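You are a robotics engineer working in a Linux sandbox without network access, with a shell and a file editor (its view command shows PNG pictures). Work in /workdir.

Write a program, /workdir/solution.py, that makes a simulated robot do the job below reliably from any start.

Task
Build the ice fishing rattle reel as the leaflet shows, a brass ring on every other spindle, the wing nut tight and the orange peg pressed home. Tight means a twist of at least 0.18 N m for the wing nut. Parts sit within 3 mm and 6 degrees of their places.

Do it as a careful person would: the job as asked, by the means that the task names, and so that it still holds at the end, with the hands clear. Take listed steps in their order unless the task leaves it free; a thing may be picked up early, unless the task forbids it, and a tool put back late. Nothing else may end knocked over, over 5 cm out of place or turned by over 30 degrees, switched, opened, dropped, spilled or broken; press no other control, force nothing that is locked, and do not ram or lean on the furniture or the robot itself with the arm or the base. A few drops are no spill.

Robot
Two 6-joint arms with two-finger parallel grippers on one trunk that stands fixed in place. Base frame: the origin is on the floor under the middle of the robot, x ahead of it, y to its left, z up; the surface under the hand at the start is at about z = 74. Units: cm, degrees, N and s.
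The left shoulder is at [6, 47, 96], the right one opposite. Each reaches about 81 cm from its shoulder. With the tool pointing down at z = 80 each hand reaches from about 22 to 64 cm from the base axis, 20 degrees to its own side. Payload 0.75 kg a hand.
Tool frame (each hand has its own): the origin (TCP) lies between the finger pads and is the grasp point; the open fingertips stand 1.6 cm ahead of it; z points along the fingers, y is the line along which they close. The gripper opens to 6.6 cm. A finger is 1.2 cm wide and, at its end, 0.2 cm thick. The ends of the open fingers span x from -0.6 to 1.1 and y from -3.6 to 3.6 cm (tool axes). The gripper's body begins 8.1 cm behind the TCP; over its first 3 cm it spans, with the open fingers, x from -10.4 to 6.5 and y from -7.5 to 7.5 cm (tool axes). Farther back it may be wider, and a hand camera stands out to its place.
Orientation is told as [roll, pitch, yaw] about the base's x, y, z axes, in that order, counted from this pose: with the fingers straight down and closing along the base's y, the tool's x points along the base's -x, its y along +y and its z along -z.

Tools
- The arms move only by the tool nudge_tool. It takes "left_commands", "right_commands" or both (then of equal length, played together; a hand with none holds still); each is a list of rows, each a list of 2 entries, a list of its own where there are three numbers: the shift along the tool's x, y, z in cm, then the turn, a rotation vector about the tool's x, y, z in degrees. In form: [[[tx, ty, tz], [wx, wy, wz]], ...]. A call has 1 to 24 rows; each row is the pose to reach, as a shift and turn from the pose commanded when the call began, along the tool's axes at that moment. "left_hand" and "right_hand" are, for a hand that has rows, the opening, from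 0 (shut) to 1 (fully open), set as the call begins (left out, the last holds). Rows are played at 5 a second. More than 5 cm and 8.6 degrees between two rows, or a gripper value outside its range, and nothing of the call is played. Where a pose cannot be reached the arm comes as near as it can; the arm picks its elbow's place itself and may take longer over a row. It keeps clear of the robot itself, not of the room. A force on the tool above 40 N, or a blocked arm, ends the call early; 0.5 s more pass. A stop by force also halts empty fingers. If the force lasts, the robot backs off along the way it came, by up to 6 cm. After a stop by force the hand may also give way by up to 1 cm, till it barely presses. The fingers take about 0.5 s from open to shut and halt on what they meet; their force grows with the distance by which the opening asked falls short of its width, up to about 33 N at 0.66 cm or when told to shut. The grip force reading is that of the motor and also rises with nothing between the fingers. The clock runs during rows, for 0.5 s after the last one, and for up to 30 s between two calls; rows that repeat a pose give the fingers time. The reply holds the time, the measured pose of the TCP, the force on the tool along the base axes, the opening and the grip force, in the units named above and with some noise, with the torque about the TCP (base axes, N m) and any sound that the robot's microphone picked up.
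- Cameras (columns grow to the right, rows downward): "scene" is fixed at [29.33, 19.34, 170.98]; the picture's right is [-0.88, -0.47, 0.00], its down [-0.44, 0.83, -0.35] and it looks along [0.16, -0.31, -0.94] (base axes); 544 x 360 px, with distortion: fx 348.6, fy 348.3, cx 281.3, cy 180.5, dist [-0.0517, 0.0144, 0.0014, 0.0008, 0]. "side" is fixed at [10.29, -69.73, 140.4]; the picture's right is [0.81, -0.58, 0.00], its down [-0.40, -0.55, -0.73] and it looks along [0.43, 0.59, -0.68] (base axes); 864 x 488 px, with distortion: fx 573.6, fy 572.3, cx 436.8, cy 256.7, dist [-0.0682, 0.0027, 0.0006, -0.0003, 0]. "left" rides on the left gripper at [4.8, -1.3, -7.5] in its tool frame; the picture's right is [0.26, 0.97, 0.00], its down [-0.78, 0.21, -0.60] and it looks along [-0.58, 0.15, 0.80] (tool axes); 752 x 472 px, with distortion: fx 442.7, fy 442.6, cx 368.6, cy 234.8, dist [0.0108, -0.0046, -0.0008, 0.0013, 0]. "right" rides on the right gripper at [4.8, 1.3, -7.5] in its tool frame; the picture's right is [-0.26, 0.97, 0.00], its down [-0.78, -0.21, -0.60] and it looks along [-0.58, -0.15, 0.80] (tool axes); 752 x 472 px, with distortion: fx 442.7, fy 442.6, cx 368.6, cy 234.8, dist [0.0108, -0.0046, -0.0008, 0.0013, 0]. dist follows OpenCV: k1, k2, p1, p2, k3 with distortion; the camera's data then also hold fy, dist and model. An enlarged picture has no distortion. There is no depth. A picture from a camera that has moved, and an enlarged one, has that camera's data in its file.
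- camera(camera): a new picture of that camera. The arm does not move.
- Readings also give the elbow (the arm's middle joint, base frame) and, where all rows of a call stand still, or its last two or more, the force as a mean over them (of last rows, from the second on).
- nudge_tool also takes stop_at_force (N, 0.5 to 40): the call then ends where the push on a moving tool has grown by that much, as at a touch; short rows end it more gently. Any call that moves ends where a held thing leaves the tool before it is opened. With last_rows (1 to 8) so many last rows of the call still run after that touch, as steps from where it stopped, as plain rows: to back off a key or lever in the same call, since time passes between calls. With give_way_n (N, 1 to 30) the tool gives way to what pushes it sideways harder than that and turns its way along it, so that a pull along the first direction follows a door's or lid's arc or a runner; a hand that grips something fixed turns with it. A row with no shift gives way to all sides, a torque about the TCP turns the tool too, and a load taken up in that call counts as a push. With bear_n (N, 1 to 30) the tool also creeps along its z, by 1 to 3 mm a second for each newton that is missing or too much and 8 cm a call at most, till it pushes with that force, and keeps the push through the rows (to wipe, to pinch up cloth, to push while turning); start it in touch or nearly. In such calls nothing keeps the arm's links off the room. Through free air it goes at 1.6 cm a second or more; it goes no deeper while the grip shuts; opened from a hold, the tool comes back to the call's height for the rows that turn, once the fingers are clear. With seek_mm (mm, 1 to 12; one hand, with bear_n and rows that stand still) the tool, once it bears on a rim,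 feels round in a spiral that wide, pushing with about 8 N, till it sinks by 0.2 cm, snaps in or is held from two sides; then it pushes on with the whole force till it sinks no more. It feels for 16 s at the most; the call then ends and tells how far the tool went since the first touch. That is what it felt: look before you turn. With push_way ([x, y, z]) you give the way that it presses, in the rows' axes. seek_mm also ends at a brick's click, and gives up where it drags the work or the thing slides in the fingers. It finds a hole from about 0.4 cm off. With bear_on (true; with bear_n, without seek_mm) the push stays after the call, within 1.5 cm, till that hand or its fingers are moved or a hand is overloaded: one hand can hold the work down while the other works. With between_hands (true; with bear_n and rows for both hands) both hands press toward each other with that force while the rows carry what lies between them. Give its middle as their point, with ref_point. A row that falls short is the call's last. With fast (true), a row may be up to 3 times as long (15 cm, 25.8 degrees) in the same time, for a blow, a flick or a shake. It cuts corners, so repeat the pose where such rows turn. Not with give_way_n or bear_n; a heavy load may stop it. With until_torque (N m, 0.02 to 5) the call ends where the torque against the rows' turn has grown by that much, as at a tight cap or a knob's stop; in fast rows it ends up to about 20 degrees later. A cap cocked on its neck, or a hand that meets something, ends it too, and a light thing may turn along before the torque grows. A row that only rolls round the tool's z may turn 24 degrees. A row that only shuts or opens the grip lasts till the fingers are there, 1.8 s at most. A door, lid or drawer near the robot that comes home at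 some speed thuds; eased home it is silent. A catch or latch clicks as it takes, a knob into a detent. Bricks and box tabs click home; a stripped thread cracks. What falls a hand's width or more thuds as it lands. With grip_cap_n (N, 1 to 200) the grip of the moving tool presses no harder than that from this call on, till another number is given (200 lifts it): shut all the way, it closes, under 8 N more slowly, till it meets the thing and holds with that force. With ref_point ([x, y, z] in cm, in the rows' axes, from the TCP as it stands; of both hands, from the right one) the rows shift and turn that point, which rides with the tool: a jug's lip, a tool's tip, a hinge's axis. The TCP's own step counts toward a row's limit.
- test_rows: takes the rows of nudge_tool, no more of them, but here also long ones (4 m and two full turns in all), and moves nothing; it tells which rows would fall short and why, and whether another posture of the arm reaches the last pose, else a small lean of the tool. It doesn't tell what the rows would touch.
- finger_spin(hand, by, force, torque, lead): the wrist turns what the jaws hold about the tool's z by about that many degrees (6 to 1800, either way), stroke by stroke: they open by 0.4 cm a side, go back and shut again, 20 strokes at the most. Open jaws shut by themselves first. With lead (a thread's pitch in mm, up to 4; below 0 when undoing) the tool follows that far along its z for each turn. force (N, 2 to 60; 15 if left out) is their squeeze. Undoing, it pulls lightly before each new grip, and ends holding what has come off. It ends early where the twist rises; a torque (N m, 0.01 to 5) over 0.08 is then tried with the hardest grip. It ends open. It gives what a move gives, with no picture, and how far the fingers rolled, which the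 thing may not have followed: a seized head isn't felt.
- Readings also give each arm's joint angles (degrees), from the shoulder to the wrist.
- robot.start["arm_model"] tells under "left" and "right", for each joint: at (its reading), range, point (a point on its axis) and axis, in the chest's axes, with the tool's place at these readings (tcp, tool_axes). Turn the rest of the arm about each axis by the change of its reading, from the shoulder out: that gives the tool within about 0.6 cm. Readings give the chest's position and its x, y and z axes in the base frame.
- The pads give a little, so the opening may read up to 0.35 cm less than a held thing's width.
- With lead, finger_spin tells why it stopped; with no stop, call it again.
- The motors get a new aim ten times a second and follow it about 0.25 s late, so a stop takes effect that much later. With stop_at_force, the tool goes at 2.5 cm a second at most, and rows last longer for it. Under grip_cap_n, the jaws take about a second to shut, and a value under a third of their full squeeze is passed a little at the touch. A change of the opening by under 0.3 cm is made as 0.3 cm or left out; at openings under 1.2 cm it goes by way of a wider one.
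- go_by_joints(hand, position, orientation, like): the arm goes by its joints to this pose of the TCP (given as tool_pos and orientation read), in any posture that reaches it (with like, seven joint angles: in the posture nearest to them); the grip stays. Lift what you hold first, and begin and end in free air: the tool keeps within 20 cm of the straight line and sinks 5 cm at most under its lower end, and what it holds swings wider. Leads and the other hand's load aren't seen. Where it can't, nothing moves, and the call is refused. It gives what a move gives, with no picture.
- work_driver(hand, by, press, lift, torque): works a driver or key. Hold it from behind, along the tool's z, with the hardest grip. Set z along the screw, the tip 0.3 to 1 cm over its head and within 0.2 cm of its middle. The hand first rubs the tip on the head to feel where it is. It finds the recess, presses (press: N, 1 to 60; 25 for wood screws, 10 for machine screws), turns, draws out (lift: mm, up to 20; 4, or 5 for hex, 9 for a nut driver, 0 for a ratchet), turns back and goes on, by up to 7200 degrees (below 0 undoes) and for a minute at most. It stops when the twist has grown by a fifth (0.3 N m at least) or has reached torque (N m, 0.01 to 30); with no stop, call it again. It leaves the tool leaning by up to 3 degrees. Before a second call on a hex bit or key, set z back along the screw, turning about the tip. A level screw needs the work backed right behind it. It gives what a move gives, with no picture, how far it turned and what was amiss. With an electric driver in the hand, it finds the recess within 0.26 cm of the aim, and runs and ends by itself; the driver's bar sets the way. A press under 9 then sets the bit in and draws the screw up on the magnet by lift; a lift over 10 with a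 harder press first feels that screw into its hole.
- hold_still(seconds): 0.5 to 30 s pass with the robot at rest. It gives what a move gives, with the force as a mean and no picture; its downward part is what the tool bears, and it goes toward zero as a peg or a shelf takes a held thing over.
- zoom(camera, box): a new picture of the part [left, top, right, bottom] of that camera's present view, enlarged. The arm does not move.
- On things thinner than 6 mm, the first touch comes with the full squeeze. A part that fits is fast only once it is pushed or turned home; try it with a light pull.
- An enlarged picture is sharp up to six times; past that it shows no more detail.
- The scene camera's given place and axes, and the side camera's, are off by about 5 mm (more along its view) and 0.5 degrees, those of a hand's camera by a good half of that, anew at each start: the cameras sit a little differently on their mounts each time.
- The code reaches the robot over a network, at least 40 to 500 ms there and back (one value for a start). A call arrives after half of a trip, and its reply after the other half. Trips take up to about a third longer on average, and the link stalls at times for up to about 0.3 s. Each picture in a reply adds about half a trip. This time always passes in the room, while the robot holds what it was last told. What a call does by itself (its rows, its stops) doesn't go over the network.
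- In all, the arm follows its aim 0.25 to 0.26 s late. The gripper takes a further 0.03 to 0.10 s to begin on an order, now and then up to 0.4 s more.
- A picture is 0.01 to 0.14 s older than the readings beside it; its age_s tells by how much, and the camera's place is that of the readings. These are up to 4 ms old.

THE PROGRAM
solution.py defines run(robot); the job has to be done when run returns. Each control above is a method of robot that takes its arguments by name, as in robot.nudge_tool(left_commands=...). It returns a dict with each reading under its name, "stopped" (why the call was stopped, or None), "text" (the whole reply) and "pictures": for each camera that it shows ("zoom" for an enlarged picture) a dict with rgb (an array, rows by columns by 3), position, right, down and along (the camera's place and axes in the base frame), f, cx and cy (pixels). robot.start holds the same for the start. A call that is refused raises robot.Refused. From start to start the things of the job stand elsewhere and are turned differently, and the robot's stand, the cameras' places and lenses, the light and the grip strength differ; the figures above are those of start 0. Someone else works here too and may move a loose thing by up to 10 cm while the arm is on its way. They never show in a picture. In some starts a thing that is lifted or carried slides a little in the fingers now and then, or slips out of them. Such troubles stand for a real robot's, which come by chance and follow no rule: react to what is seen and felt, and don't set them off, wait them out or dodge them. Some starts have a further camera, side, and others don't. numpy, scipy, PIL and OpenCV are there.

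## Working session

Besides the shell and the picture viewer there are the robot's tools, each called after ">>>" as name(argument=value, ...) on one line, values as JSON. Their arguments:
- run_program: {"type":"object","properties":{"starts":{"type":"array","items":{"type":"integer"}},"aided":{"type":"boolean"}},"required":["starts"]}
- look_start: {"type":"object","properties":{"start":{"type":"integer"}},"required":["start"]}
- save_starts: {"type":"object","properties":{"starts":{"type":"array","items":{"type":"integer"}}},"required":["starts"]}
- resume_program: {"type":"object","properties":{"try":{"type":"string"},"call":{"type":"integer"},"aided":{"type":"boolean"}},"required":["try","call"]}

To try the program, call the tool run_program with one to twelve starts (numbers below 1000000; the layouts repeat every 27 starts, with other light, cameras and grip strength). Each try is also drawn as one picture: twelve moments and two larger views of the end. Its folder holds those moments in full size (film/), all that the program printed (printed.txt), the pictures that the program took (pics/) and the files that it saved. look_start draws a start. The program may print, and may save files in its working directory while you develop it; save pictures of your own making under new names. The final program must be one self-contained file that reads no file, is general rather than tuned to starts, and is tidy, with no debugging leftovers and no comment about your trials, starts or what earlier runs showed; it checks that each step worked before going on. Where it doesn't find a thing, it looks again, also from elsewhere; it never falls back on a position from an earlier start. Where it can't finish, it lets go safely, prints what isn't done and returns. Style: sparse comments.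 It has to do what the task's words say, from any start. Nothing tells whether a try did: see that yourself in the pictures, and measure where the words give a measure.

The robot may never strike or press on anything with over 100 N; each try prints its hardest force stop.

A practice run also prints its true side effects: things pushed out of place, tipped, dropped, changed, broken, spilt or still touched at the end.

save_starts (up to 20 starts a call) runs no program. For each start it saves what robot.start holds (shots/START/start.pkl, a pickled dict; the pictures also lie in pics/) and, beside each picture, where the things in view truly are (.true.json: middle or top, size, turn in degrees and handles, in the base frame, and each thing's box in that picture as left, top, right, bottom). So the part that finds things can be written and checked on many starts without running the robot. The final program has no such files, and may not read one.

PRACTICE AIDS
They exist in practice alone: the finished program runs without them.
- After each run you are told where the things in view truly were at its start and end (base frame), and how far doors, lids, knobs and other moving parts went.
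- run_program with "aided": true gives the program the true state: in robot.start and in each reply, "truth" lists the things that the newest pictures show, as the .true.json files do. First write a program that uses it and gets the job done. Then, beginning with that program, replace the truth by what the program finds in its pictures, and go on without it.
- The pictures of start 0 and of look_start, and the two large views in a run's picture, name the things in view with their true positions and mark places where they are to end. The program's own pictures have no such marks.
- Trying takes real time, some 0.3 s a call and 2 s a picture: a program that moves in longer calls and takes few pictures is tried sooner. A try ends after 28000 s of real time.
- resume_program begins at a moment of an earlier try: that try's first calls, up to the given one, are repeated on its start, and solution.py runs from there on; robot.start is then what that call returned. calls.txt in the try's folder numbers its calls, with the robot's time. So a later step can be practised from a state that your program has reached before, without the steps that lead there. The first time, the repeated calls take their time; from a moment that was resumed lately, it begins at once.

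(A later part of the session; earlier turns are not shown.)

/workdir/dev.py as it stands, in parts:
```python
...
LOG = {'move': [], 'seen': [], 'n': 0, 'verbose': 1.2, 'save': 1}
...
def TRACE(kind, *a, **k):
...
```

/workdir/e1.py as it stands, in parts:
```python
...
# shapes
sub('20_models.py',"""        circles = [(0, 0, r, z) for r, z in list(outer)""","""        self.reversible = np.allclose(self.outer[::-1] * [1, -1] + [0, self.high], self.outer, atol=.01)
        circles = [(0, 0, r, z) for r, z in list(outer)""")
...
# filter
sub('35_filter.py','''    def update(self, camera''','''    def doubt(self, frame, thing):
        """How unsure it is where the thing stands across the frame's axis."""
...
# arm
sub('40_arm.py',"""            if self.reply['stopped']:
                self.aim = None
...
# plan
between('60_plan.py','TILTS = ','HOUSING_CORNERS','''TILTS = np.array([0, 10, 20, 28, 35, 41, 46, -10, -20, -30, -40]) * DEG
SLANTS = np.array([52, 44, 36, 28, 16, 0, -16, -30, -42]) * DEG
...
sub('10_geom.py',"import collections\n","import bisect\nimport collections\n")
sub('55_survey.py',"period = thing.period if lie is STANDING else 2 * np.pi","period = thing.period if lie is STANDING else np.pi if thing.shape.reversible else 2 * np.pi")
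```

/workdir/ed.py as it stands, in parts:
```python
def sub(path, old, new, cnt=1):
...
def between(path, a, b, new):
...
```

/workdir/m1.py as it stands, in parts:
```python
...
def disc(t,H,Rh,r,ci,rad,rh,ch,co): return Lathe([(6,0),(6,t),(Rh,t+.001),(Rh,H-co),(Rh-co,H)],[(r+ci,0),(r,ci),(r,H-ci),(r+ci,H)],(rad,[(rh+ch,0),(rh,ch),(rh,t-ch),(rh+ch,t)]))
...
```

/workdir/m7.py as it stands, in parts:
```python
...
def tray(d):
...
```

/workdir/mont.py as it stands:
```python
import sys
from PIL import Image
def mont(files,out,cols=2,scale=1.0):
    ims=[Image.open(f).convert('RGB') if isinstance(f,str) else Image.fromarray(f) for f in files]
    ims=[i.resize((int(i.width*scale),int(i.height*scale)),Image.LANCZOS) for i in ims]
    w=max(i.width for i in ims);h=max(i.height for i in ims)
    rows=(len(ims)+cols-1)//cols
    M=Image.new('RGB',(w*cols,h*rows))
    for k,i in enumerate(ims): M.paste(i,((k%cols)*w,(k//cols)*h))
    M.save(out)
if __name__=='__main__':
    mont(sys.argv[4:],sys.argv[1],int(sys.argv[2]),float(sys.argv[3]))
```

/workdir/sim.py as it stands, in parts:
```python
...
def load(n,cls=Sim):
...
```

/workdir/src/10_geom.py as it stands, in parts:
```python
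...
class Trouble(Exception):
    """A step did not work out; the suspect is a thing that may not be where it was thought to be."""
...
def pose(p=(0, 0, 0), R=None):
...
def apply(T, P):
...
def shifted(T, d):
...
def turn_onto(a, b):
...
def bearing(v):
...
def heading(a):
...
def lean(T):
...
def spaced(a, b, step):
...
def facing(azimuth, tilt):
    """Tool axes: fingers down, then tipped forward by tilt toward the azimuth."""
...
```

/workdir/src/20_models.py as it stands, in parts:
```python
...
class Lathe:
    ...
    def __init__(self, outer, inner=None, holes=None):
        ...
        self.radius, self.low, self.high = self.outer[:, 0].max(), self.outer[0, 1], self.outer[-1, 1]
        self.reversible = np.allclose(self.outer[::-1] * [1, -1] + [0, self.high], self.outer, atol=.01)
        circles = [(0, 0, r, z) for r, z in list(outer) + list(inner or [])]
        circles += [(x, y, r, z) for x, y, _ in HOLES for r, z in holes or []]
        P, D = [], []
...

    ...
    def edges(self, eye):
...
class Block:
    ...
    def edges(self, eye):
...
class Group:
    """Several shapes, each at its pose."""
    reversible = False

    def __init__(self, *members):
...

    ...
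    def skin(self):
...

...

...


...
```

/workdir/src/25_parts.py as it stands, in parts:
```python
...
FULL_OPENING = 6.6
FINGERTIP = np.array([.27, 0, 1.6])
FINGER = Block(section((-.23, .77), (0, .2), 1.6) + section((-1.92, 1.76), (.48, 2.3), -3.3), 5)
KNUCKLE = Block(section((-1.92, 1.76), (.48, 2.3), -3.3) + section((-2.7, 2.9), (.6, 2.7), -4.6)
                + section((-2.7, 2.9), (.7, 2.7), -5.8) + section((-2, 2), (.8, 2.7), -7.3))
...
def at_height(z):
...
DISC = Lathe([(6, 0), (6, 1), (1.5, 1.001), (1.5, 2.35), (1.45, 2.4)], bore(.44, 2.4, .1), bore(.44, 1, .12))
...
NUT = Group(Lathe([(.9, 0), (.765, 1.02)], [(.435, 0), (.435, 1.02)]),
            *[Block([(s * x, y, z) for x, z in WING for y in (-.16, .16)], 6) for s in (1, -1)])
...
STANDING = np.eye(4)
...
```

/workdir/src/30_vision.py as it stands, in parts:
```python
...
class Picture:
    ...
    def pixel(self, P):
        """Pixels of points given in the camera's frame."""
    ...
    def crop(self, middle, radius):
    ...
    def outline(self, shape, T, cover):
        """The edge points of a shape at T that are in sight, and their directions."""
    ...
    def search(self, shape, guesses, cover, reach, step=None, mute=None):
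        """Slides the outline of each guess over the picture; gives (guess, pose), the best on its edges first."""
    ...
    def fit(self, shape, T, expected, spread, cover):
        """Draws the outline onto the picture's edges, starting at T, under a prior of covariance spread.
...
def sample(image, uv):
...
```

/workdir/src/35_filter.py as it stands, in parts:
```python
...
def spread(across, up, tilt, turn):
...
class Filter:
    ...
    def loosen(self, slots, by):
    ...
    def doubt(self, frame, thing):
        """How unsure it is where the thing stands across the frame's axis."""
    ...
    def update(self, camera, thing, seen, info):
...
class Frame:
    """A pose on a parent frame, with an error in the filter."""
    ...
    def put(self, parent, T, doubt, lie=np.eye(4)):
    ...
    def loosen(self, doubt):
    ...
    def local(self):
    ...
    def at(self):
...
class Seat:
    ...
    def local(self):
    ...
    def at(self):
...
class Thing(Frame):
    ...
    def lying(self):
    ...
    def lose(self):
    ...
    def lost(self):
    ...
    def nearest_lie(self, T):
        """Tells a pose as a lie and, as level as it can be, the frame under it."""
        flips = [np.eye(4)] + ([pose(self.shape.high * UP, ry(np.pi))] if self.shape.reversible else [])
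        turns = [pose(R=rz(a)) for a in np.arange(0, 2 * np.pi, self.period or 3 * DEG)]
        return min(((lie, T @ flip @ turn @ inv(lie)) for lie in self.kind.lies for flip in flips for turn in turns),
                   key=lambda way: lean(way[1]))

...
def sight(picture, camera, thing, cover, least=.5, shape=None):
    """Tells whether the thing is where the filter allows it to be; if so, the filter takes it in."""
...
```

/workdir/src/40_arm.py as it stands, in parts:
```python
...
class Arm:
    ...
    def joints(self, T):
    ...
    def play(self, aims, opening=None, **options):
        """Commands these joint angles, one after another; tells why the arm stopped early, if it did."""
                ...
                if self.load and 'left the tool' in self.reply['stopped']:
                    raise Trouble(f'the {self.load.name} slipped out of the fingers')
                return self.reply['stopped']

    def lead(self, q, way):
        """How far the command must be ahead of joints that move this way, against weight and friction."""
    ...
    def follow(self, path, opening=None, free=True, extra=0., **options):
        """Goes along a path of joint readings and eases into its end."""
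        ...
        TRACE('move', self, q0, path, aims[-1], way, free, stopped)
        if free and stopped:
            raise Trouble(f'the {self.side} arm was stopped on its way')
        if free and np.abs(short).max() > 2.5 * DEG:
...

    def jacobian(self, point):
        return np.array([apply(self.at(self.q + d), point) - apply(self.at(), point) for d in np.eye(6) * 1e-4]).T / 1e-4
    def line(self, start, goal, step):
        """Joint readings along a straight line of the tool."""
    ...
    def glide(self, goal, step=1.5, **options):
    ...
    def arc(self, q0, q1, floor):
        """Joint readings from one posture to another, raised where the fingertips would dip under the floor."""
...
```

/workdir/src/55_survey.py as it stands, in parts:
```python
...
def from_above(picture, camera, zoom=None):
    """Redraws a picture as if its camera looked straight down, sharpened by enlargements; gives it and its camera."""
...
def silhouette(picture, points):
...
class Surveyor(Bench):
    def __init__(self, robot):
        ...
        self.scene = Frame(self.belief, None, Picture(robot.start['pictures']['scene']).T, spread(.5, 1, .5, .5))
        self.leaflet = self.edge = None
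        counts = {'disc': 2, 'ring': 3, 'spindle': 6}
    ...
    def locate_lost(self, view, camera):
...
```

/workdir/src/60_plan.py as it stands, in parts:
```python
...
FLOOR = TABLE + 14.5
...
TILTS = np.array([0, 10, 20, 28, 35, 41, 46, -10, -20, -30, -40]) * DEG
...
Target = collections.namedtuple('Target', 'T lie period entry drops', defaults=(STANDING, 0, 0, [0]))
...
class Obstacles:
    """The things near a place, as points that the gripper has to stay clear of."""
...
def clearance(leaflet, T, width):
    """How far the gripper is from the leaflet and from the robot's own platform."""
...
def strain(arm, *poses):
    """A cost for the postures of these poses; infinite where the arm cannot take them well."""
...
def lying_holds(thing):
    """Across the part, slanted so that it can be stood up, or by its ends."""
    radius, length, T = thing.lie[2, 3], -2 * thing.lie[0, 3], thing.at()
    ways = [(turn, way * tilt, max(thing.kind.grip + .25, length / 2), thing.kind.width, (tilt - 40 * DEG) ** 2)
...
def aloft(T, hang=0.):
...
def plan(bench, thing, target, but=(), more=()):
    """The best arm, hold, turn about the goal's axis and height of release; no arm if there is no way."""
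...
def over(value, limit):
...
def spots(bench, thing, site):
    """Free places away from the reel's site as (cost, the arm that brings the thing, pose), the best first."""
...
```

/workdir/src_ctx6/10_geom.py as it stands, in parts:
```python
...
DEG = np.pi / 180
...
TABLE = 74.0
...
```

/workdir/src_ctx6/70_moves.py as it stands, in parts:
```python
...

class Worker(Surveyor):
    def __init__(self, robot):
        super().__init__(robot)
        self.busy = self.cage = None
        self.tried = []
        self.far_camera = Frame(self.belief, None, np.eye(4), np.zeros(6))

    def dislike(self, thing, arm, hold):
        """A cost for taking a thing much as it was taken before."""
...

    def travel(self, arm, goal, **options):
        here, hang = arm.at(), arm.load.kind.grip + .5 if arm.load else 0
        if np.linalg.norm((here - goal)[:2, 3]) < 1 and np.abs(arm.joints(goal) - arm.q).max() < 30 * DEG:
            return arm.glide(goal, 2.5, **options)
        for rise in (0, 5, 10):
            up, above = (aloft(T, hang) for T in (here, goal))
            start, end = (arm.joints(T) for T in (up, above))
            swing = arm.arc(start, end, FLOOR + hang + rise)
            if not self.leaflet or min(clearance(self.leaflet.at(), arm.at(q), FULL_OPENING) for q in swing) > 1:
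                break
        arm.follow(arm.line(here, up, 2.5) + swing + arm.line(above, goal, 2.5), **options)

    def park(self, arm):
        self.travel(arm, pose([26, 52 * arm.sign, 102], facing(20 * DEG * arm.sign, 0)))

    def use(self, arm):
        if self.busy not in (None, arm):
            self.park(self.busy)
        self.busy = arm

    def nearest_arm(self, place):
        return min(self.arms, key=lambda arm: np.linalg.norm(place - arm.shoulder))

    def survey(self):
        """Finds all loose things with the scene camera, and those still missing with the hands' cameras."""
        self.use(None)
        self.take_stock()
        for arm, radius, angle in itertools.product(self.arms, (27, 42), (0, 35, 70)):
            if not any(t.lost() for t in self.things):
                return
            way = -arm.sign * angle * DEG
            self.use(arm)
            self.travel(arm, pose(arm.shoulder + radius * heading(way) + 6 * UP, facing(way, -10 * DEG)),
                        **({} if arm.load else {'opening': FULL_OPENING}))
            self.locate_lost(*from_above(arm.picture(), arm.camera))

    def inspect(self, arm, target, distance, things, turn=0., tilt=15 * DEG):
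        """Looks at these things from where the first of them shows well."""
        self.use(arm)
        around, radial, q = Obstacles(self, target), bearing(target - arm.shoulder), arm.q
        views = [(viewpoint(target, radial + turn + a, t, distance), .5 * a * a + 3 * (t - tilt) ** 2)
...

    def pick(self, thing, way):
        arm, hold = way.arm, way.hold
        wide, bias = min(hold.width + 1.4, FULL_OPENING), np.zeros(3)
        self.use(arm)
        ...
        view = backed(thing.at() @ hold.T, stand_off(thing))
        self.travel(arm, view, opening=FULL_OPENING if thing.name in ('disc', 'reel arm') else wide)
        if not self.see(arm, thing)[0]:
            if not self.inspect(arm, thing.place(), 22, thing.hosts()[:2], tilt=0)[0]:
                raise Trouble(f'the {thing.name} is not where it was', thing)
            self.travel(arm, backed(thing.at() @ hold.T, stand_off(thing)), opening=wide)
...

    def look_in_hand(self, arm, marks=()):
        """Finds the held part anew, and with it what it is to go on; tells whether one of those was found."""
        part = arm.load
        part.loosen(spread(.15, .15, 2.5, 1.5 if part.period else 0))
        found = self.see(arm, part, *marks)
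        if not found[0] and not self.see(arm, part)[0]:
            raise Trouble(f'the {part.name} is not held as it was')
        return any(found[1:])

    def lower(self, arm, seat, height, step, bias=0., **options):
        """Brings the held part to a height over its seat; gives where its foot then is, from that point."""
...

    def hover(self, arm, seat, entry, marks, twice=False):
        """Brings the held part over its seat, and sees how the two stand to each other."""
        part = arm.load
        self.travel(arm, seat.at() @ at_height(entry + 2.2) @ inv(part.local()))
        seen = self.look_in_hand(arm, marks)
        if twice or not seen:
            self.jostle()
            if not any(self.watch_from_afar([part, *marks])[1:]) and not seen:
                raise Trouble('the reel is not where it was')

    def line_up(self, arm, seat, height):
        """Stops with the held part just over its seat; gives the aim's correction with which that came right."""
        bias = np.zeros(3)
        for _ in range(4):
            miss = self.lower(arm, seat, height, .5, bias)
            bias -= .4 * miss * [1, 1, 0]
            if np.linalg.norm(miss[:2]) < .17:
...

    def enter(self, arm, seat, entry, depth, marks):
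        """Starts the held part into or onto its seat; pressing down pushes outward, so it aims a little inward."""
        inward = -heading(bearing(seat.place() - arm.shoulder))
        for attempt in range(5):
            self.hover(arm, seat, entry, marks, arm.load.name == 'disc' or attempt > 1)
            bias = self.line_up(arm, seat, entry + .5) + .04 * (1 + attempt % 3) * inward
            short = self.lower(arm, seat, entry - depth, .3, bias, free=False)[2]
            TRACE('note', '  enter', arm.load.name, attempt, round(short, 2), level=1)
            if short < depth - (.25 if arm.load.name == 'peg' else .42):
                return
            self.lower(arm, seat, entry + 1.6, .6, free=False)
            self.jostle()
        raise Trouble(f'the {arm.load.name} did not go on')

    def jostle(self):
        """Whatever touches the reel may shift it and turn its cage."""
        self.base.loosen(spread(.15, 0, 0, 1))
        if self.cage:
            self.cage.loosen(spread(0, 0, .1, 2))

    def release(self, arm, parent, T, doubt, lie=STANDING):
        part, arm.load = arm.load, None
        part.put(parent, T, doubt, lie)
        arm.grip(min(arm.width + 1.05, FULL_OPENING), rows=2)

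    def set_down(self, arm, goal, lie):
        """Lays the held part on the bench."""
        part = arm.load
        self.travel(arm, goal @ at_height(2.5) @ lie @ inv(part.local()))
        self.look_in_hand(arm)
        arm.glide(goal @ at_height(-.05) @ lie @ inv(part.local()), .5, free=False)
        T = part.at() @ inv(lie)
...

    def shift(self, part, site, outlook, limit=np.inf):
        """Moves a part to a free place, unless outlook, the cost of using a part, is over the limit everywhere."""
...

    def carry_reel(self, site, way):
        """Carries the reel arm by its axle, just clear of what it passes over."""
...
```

```bash
cd /workdir && grep -B3 -A2 "out of reach" runs/044_start306/log.txt | cut -c1-170; cat > e2.py <<'E'
from ed import *
sub('20_models.py',"""        self.reversible = np.allclose(self.outer[::-1] * [1, -1] + [0, self.high], self.outer, atol=.01)
""","""        self.reversible = np.allclose(self.outer[::-1] * [1, -1] + [0, self.high], self.outer, atol=.01)
        self.flips = [np.eye(4)] + [pose(self.high * UP, np.diag([1, -1, -1]))] * self.reversible
""")
sub('20_models.py',"    reversible = False\n","    reversible, flips = False, [np.eye(4)]\n")
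sub('35_filter.py',"""        flips = [np.eye(4)] + ([pose(self.shape.high * UP, ry(np.pi))] if self.shape.reversible else [])
""","")
sub('35_filter.py',"""        return min(((lie, T @ flip @ turn @ inv(lie)) for lie in self.kind.lies for flip in flips for turn in turns),
                   key=lambda way: lean(way[1]))""","""        ways = itertools.product(self.kind.lies, self.shape.flips, turns)
        return min(((lie, T @ flip @ turn @ inv(lie)) for lie, flip, turn in ways), key=lambda way: lean(way[1]))""")
sub('60_plan.py',"-2 * thing.lie[0, 3]","2 * abs(thing.lie[0, 3])")

# ---- moves
between('70_moves.py','class Worker(','    def dislike(','''class Worker(Surveyor):
    def __init__(self, robot):
        super().__init__(robot)
        self.busy = self.helper = None
        self.tried = []
        self.far_camera = Frame(self.belief, None, np.eye(4), np.zeros(6))

''')
between('70_moves.py','    def travel(','    def pick(','''    def travel(self, arm, goal, **options):
        here = arm.at()
        if np.linalg.norm((here - goal)[:2, 3]) < 1 and np.abs(arm.joints(goal) - arm.q).max() < 30 * DEG:
            return arm.glide(goal, 2.5, **options)
        hang = max(arm.hang(here), arm.hang(goal))
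        for rise in (0, 5, 10):
            up, above = (aloft(T, hang) for T in (here, goal))
            start, end = (arm.joints(T) for T in (up, above))
            swing = arm.arc(start, end, FLOOR + hang + rise)
            if not self.leaflet or min(clearance(self.leaflet.at(), arm.at(q), FULL_OPENING) for q in swing) > 1:
                break
        self.belief.loosen(arm.slots, arm.DOUBT * .04)
        arm.follow(arm.line(here, up, 2.5) + swing + arm.line(above, goal, 2.5), **options)

    def park(self, arm):
        self.travel(arm, pose([26, 52 * arm.sign, 102], facing(20 * DEG * arm.sign, 0)))

    def dismiss(self):
        if self.helper:
            self.park(self.helper)
        self.helper = None

    def use(self, arm):
        if arm is not self.busy:
            self.dismiss()
            if self.busy:
                self.park(self.busy)
        self.busy = arm

    def nearest_arm(self, place):
        return min(self.arms, key=lambda arm: np.linalg.norm(place - arm.shoulder))

    def face(self, arm, target, distance, turn, tilt, thing=None):
        """Points the hand's camera at a place, from where the thing shows well; tells whether there is such a view."""
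        self.use(arm)
        around, radial, q = Obstacles(self, target), bearing(target - arm.shoulder), arm.q
        views = [(viewpoint(target, radial + turn + a, t, distance), .5 * a * a + 3 * (t - tilt) ** 2)
                 for a in np.arange(-4, 5) * 20 * DEG for t in TILTS]
        views = sorted(((cost + strain(arm, T, aloft(T)), k, T) for k, (T, cost) in enumerate(views)))
        best = np.inf, None
        for cost, _, T in views:
            if cost >= best[0]:
                break
            cost += around.cost(T, FULL_OPENING)
            if cost < best[0]:
                arm.q = arm.joints(T)
                hidden = over(3, self.shown(arm.first, arm.camera, thing)) if thing else 0
                best = min(best, (cost + hidden, T), key=lambda view: view[0])
        arm.q = q
        if best[0] < np.inf:
            self.travel(arm, best[1], opening=FULL_OPENING)
        return best[0] < np.inf

    def inspect(self, arm, target, distance, things, turn=0., tilt=15 * DEG):
        """Looks at these things from where the first of them shows well."""
        return self.see(arm, *things) if self.face(arm, target, distance, turn, tilt, things[0]) else [False] * len(things)

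    def post(self, place):
        """The idle arm goes to where its camera looks across at this place."""
        arm = self.helper = next(a for a in self.arms if a is not self.busy)
        way, distance = bearing(place - arm.shoulder), np.linalg.norm((place - arm.shoulder)[:2])
        radius = np.clip(distance - 28, 25, 36)
        tilt = np.arctan2(distance - radius + 8, 103 - place[2]) - 33 * DEG
        self.travel(arm, pose(arm.shoulder + radius * heading(way) + 2 * UP, facing(way, tilt)), opening=FULL_OPENING)

    def watch_from_afar(self, things):
        """The idle arm sees how these things stand to each other."""
        if not self.helper:
            self.post(np.mean([t.place() for t in things], axis=0))
        self.far_camera.put(self.helper.camera, np.eye(4), spread(.15, .15, .3, .3))
        return self.read(self.snapshot(self.helper, things), self.far_camera, things)

''')
sub('70_moves.py',"min(hold.width + 1.4, FULL_OPENING), np.zeros(3)","min(hold.width + hold.room, FULL_OPENING), np.zeros(3)")
sub('70_moves.py',"""        self.travel(arm, view, opening=FULL_OPENING if thing.name in ('disc', 'reel arm') else wide)
        if not self.see(arm, thing)[0]:
""","""        self.travel(arm, view, opening=FULL_OPENING if thing.name in ('disc', 'reel arm') else wide)
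        if not self.see(arm, thing)[0]:
            self.dismiss()
""")
between('70_moves.py','    def look_in_hand(','    def lower(','''    def look_in_hand(self, arm, marks=()):
        """Finds the held part anew, and with it what it is to go on; tells which of them were found."""
        part = arm.load
        part.loosen(spread(.15, .15, 2.5, 1.5 if part.period else 0))
        found = self.see(arm, part, *marks)
        return [found[0] or self.see(arm, part)[0], *found[1:]]

''')
between('70_moves.py','    def hover(','    def line_up(','''    def hover(self, arm, seat, entry, marks, twice=False):
        """Brings the held part over its seat, and sees how the two stand to each other."""
        part = arm.load
        self.travel(arm, seat.at() @ at_height(entry + 2.2) @ inv(part.local()))
        held, *found = self.look_in_hand(arm, marks)
        if not held:
            raise Trouble(f'the {part.name} is not held as it was', part)
        TRACE('note', '  doubt', part.name, round(self.belief.doubt(seat, part), 3), found, level=1)
        if twice or not any(found) or self.belief.doubt(seat, part) > .1:
            if not any(found):
                self.jostle()
            if not any(found + self.watch_from_afar([part, *marks])[1:]):
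                raise Trouble('the reel is not where it was', self.base)
            TRACE('note', '  doubt far', round(self.belief.doubt(seat, part), 3), level=1)

''')
between('70_moves.py','    def enter(','    def jostle(','''    def enter(self, arm, seat, entry, depth, marks):
        """Starts the held part into or onto its seat; pressing down pushes outward, so it aims a little inward."""
        part, inward = arm.load, -heading(bearing(seat.place() - arm.shoulder))
        limit = depth - (.25 if part.name == 'peg' else .42)
        for attempt in range(4):
            self.hover(arm, seat, entry, marks, part.name == 'disc' or attempt > 0)
            bias = self.line_up(arm, seat, entry + .5) + .08 * inward
            short = self.lower(arm, seat, entry - depth, .3, bias, free=False)[2]
            TRACE('note', '  enter', part.name, attempt, round(short, 2), level=1)
            if short < limit or self.feel(arm, seat, entry - depth, bias, inward, limit):
                return
            self.lower(arm, seat, entry + 1.6, .6, free=False)
        raise Trouble(f'the {part.name} did not go on', part)

    def feel(self, arm, seat, height, bias, inward, limit):
        """Slides the part round on what it bears on; tells whether it sank to within the limit of this height."""
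        part = arm.load
        here = start = shifted(seat.at() @ at_height(height), bias) @ inv(part.local())
        self.jostle()
        for angle in np.arange(5) * np.pi / 2:
            goal = shifted(start, .3 * inward + .6 * rz(angle) @ inward)
            arm.follow(arm.line(here, goal, .25), free=False)
            here, T = goal, inv(seat.at()) @ part.at()
            TRACE('note', '    feel', T[:3, 3] - height * UP, level=1)
            if T[2, 3] < height + limit:
                self.belief.update(seat, part, pose(T[2, 3] * UP, T[:3, :3]), np.diag([300., 300, 0, 0, 0, 0]))
                self.lower(arm, seat, height, .3, free=False)
                return True
        return False

''')
sub('70_moves.py',"""    def set_down(self, arm, goal, lie):
        \"\"\"Lays the held part on the bench.\"\"\"
        part = arm.load
""","""    def set_down(self, arm, goal, lie):
        \"\"\"Lays the held part on the bench.\"\"\"
        part = arm.load
        self.dismiss()
""")
between('70_moves.py','    def shift(','    def carry_reel(','''    def shift(self, part, site, outlook=lambda double: 0, limit=np.inf):
        """Moves a part to a free place at which outlook, the cost of using it, is under the limit, if there is one."""
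        lies = part.kind.lies[:1 + (part.lying() or isinstance(part.parent, Arm))]
        ways = [(lie, turn, 2 * np.pi) for lie in lies if lie is not STANDING for turn in (90, -90, 55, -55, 125, -125)]
        ways += [(lie, 0, 0) for lie in lies if lie is STANDING]
        best, double = (np.inf, None, None, None), copy.copy(part)
        for (cost, _, spot), (lie, turn, period) in itertools.product(spots(self, part, site), ways):
            double.parent, double.base, double.lie = None, spot @ pose(R=rz(turn * DEG)), lie
            cost += 5 * (lie is not lies[0])
            later = outlook(double) if cost + 2 < best[0] else np.inf
            if later < limit:
                way = plan(self, part, Target(double.base, lie, period))
                if cost + way.cost + 2 * later < best[0]:
                    best = cost + way.cost + 2 * later, way, double.base @ pose(R=rz(way.turn)), lie
                    TRACE('keep')
        _, way, goal, lie = best
        if way:
            TRACE('kept')
            TRACE('note', 'SHIFT', LOG['plan'], 'to', goal[:2, 3], 'standing' if lie is STANDING else 'lying')
            if not way.arm.load:
                self.pick(part, way)
            self.set_down(way.arm, goal, lie)
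        return bool(way)

''')
sub('40_arm.py','''    def jacobian(self''','''    def hang(self, T):
        """How far the load hangs under the fingertips with the tool at this pose."""
        if self.load is None:
            return 0.
        return apply(T, FINGERTIP)[2] - apply(T @ self.load.local(), self.load.shape.skin)[:, 2].min() + .5

    def jacobian(self''')
sub('40_arm.py',"raise Trouble(f'the {self.load.name} slipped out of the fingers')","raise Trouble(f'the {self.load.name} slipped out of the fingers', self.load)")
sub('40_arm.py',"""        if free and stopped:
""","""        if stopped == 'out of reach':
            stopped = self.play(aims[-1:] * 2)
        if free and stopped:
""")
sub('55_survey.py',"self.leaflet = self.edge = None","self.leaflet = self.edge = self.cage = None")
E
python e2.py
cat > src/75_hunt.py <<'E'


# ---------------------------------------------------------------- finding what has fallen

class Veil:
    """Hides whatever shows on the marked pixels of a picture."""

    def __init__(self, picture, mask):
        self.picture, self.mask = picture, mask

    def hides(self, P, eye):
        return sample(self.mask, self.picture.pixel(P)[None])[0] > 0 if len(P) else np.zeros(0, bool)


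def attitudes(part, step):
    """All attitudes in which a part can come to rest, about a step apart."""
    for tilt in spaced(0, np.pi / len(part.shape.flips), step):
        for azimuth in spaced(0, 2 * np.pi, step / max(np.sin(tilt), step / 6))[1:]:
            R = turn_onto(UP, rz(azimuth) @ ry(tilt) @ UP + 1e-6)
            if part.shape is not NUT:
                yield R
                continue
            for spin in spaced(0, np.pi, step)[1:]:
                if lean(part.nearest_lie(pose(R=R @ rz(spin)))[1]) < 32 * DEG:
                    yield R @ rz(spin)


class Hunter(Worker):
    def comb(self, things):
        """Passes the hands' cameras over the bench till these things are found."""
        for arm, radius, angle in itertools.product(self.arms, (27, 42), (0, 35, 70)):
            if any(t.lost() for t in things):
                way = -arm.sign * angle * DEG
                self.use(arm)
                self.travel(arm, pose(arm.shoulder + radius * heading(way) + 6 * UP, facing(way, -10 * DEG)),
                            opening=FULL_OPENING)
                self.locate_lost(*from_above(arm.picture(), arm.camera))

    def explained(self, picture, arm):
        """Marks the pixels at which the known things have their edges."""
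        cover, mask = self.cover(arm.camera), np.zeros(picture.size[::-1], 'u1')
        for shape, T in cover.members:
            if shape in (FINGER, KNUCKLE):
                mask |= cv2.dilate(silhouette(picture, apply(T, shape.corners)), np.ones((11, 11)))
            else:
                P, D = picture.outline(shape, T, cover)
                strokes = picture.pixel(apply(T, np.stack([P - .2 * D, P + .2 * D], 1)))
                cv2.polylines(mask, list(strokes.round().astype('i4')), False, 1, 3)
        return mask

    def leads(self, picture, arm, part, place):
        """Poses near a place at which the part would account for edges that nothing else does, the best first."""
        camera, large = arm.camera.at(), part.shape is DISC
        target = apply(inv(camera), place)
        reach = (13 if large else 10) * picture.f[0] / target[2]
        picture = picture.crop(picture.pixel(target), reach * 1.2)
        mask, bare = self.explained(picture, arm), Group()
        middle, extent = part.shape.skin.mean(0), np.ptp(part.shape.skin, axis=0) / 2
        near, far = (np.log((camera[2, 3] - TABLE - z) / (camera[2, 3] - place[2])) for z in (12, .5))
        guesses = [pose(target * np.exp(k) - R @ middle, R) for k in spaced(near, far, max(.12 / extent[1], .05))
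                   for R in camera[:3, :3].T @ list(attitudes(part, max(.5 / extent.max(), .15)))]
        cover, S = Group(self.cover(arm.camera), Veil(picture, mask)), np.diag(spread(.6, .6, 12, 10 * bool(part.period)) ** 2)
        tried, found = [], []
        for _, T in picture.search(part.shape, guesses, bare, reach * (.5 if large else 1), 4 if large else 2, mask)[:600]:
            spot = picture.pixel(apply(T, middle))
            if len(tried) < 24 and sum(np.linalg.norm(spot - other) < 14 for other in tried) < 5:
                tried.append(spot)
                for _ in range(2):
                    T, _, share = picture.fit(part.shape, T, T, S, cover)
                shown = len(picture.outline(part.shape, T, cover)[0]) / (len(picture.outline(part.shape, T, bare)[0]) + 1)
                if apply(camera @ T, part.shape.skin)[:, 2].min() > TABLE - 1.5:
                    found.append((share * min(shown + .4, 1), camera @ T))
        found.sort(key=lambda lead: -lead[0])
        TRACE('leads', part, picture, camera, mask, found)
        return [(T, camera[:3, 3]) for share, T in found[:3] if share > .45]

    def follow_up(self, picture, arm, part, T, eye):
        """Tells whether a picture from another side bears out a pose that was seen from this eye."""
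        middle = apply(T, part.shape.skin.mean(0))
        ray = pose(middle, turn_onto(UP, eye - middle))
        veil = Veil(picture, self.explained(picture, arm))
        part.put(None, ray, spread(.12, 1, 8, 3), inv(ray) @ T)
        if sight(picture, arm.camera, part, Group(self.cover(arm.camera, part), veil), .55):
            lie, T = part.nearest_lie(part.at())
            part.put(None, T, spread(.15, .12, 4, 4), lie)
            TRACE('note', '  FOUND', part.name, T[:3, 3], 'lean %.0f' % (lean(T) / DEG), 'lying' * part.lying())
        else:
            part.put(None, np.eye(4), np.zeros(6))
        return not part.lost()

    def rummage(self, part, place, seats):
        """Looks at a place from several sides for a lost part, on one of these seats or resting anyhow."""
        arm, leads = self.nearest_arm(place), []
        for turn, tilt in ((0, -10), (1.2, 10), (-1.2, 10), (0, 25)):
            if not self.face(arm, place, 27, turn, tilt * DEG):
                return False
            picture = arm.picture()
            self.read(picture, arm.camera, [t for t in self.things if np.linalg.norm(t.place() - place) < 16])
            for seat in seats:
                part.put(seat.parent, seat.T, spread(.12 if part.name == 'ring' else .05, .3, 2, 90 * bool(part.period)))
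                if self.shown(picture, arm.camera, part) > 1 and sight(picture, arm.camera, part, self.cover(arm.camera, part), .6):
                    return True
                part.put(None, np.eye(4), np.zeros(6))
            if any(self.follow_up(picture, arm, part, *lead) for lead in leads):
                return True
            leads = self.leads(picture, arm, part, place) + leads[:2]
            if not leads and turn > 0 and np.linalg.norm(place - self.base.place()) > 12:
                break
        return False

    def hunt(self, part, seats):
        """Searches where the part was thought to be, where it was last, and on everything that it may have fallen on."""
        marks = [] if part.lost() or part.last is None else [part.last[:3, 3]]
        part.lose()
        hosts = [self.base.place(), apply(self.base.at(), [12, 0, 0]), self.rack.place(), apply(self.tray.at(), [5, 0, 0])]
        hosts += [disc.place() for disc in self.parts['disc'] if not disc.lost()]
        start, done = part.last[:3, 3], []
        for place in sorted([start] + marks + hosts, key=lambda p: np.linalg.norm((p - start)[:2]) - 5 * (p is hosts[0])):
            place = np.r_[place[:2], TABLE + 4]
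            if all(np.linalg.norm(place - other) > 6 for other in done):
                done.append(place)
                if self.rummage(part, place, [seat for seat in seats if np.linalg.norm(seat.place() - place) < 13]):
                    return
E
```

```text
    land [ 0.23 -0.23  0.05]
  tight [0.07, 0.05, 0.18, 0.2, 0.26, 0.5, 0.71]
  stroke 14 37 1.62 0.52 True
   t 905.6 right hand out of reach, approached as far as the arm can: row 1 (row 1: the arm can't take that pose from this posture; short by 0.0 cm and 3.0 degrees) 
  nut at [-0.01  0.   12.08] base [27.82 -0.22]
== call 432 t 906 pic 75 mount peg
```

```bash
cd /workdir && ls && wc -l src/*.py dev.py exp*.py sim.py lib.py
```

```text
__pycache__
a1.py
a2.py
c1.py
c2.py
c3.py
dev.py
e1.py
e2.py
ed.py
exp.py
exp_1to9.py
exp_e.py
exp_full.py
exp_id.py
exp_nut.py
exp_nut2.py
exp_p.py
exp_slip.py
lay.py
lib.py
m1.py
m2.py
m3.py
m4.py
m5.py
m6.py
m7.py
mfit.py
mk.sh
mkover.py
mont.py
over
p1.py
p2.py
p3.py
p4.py
pics
plot.py
redo.py
runs
s1.py
s2.py
shots
showlog.py
showmoves.py
sim.py
slides.py
solution.py
src
src_ctx4
src_ctx6
start0
t0.py
t1.py
t2.py
t3.py
t4.py
v
   123 src/10_geom.py
   155 src/20_models.py
    78 src/25_parts.py
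   131 src/30_vision.py
   174 src/35_filter.py
   212 src/40_arm.py
    75 src/50_bench.py
   188 src/55_survey.py
   238 src/60_plan.py
   257 src/70_moves.py
   123 src/75_hunt.py
   311 src/80_job.py
    13 src/90_run.py
    93 src/kin0.py
   105 src/vis0.py
   121 dev.py
    39 exp.py
    49 exp_1to9.py
    21 exp_e.py
    18 exp_full.py
    28 exp_id.py
    81 exp_nut.py
    65 exp_nut2.py
    21 exp_p.py
    46 exp_slip.py
    31 sim.py
    15 lib.py
  2811 total
```

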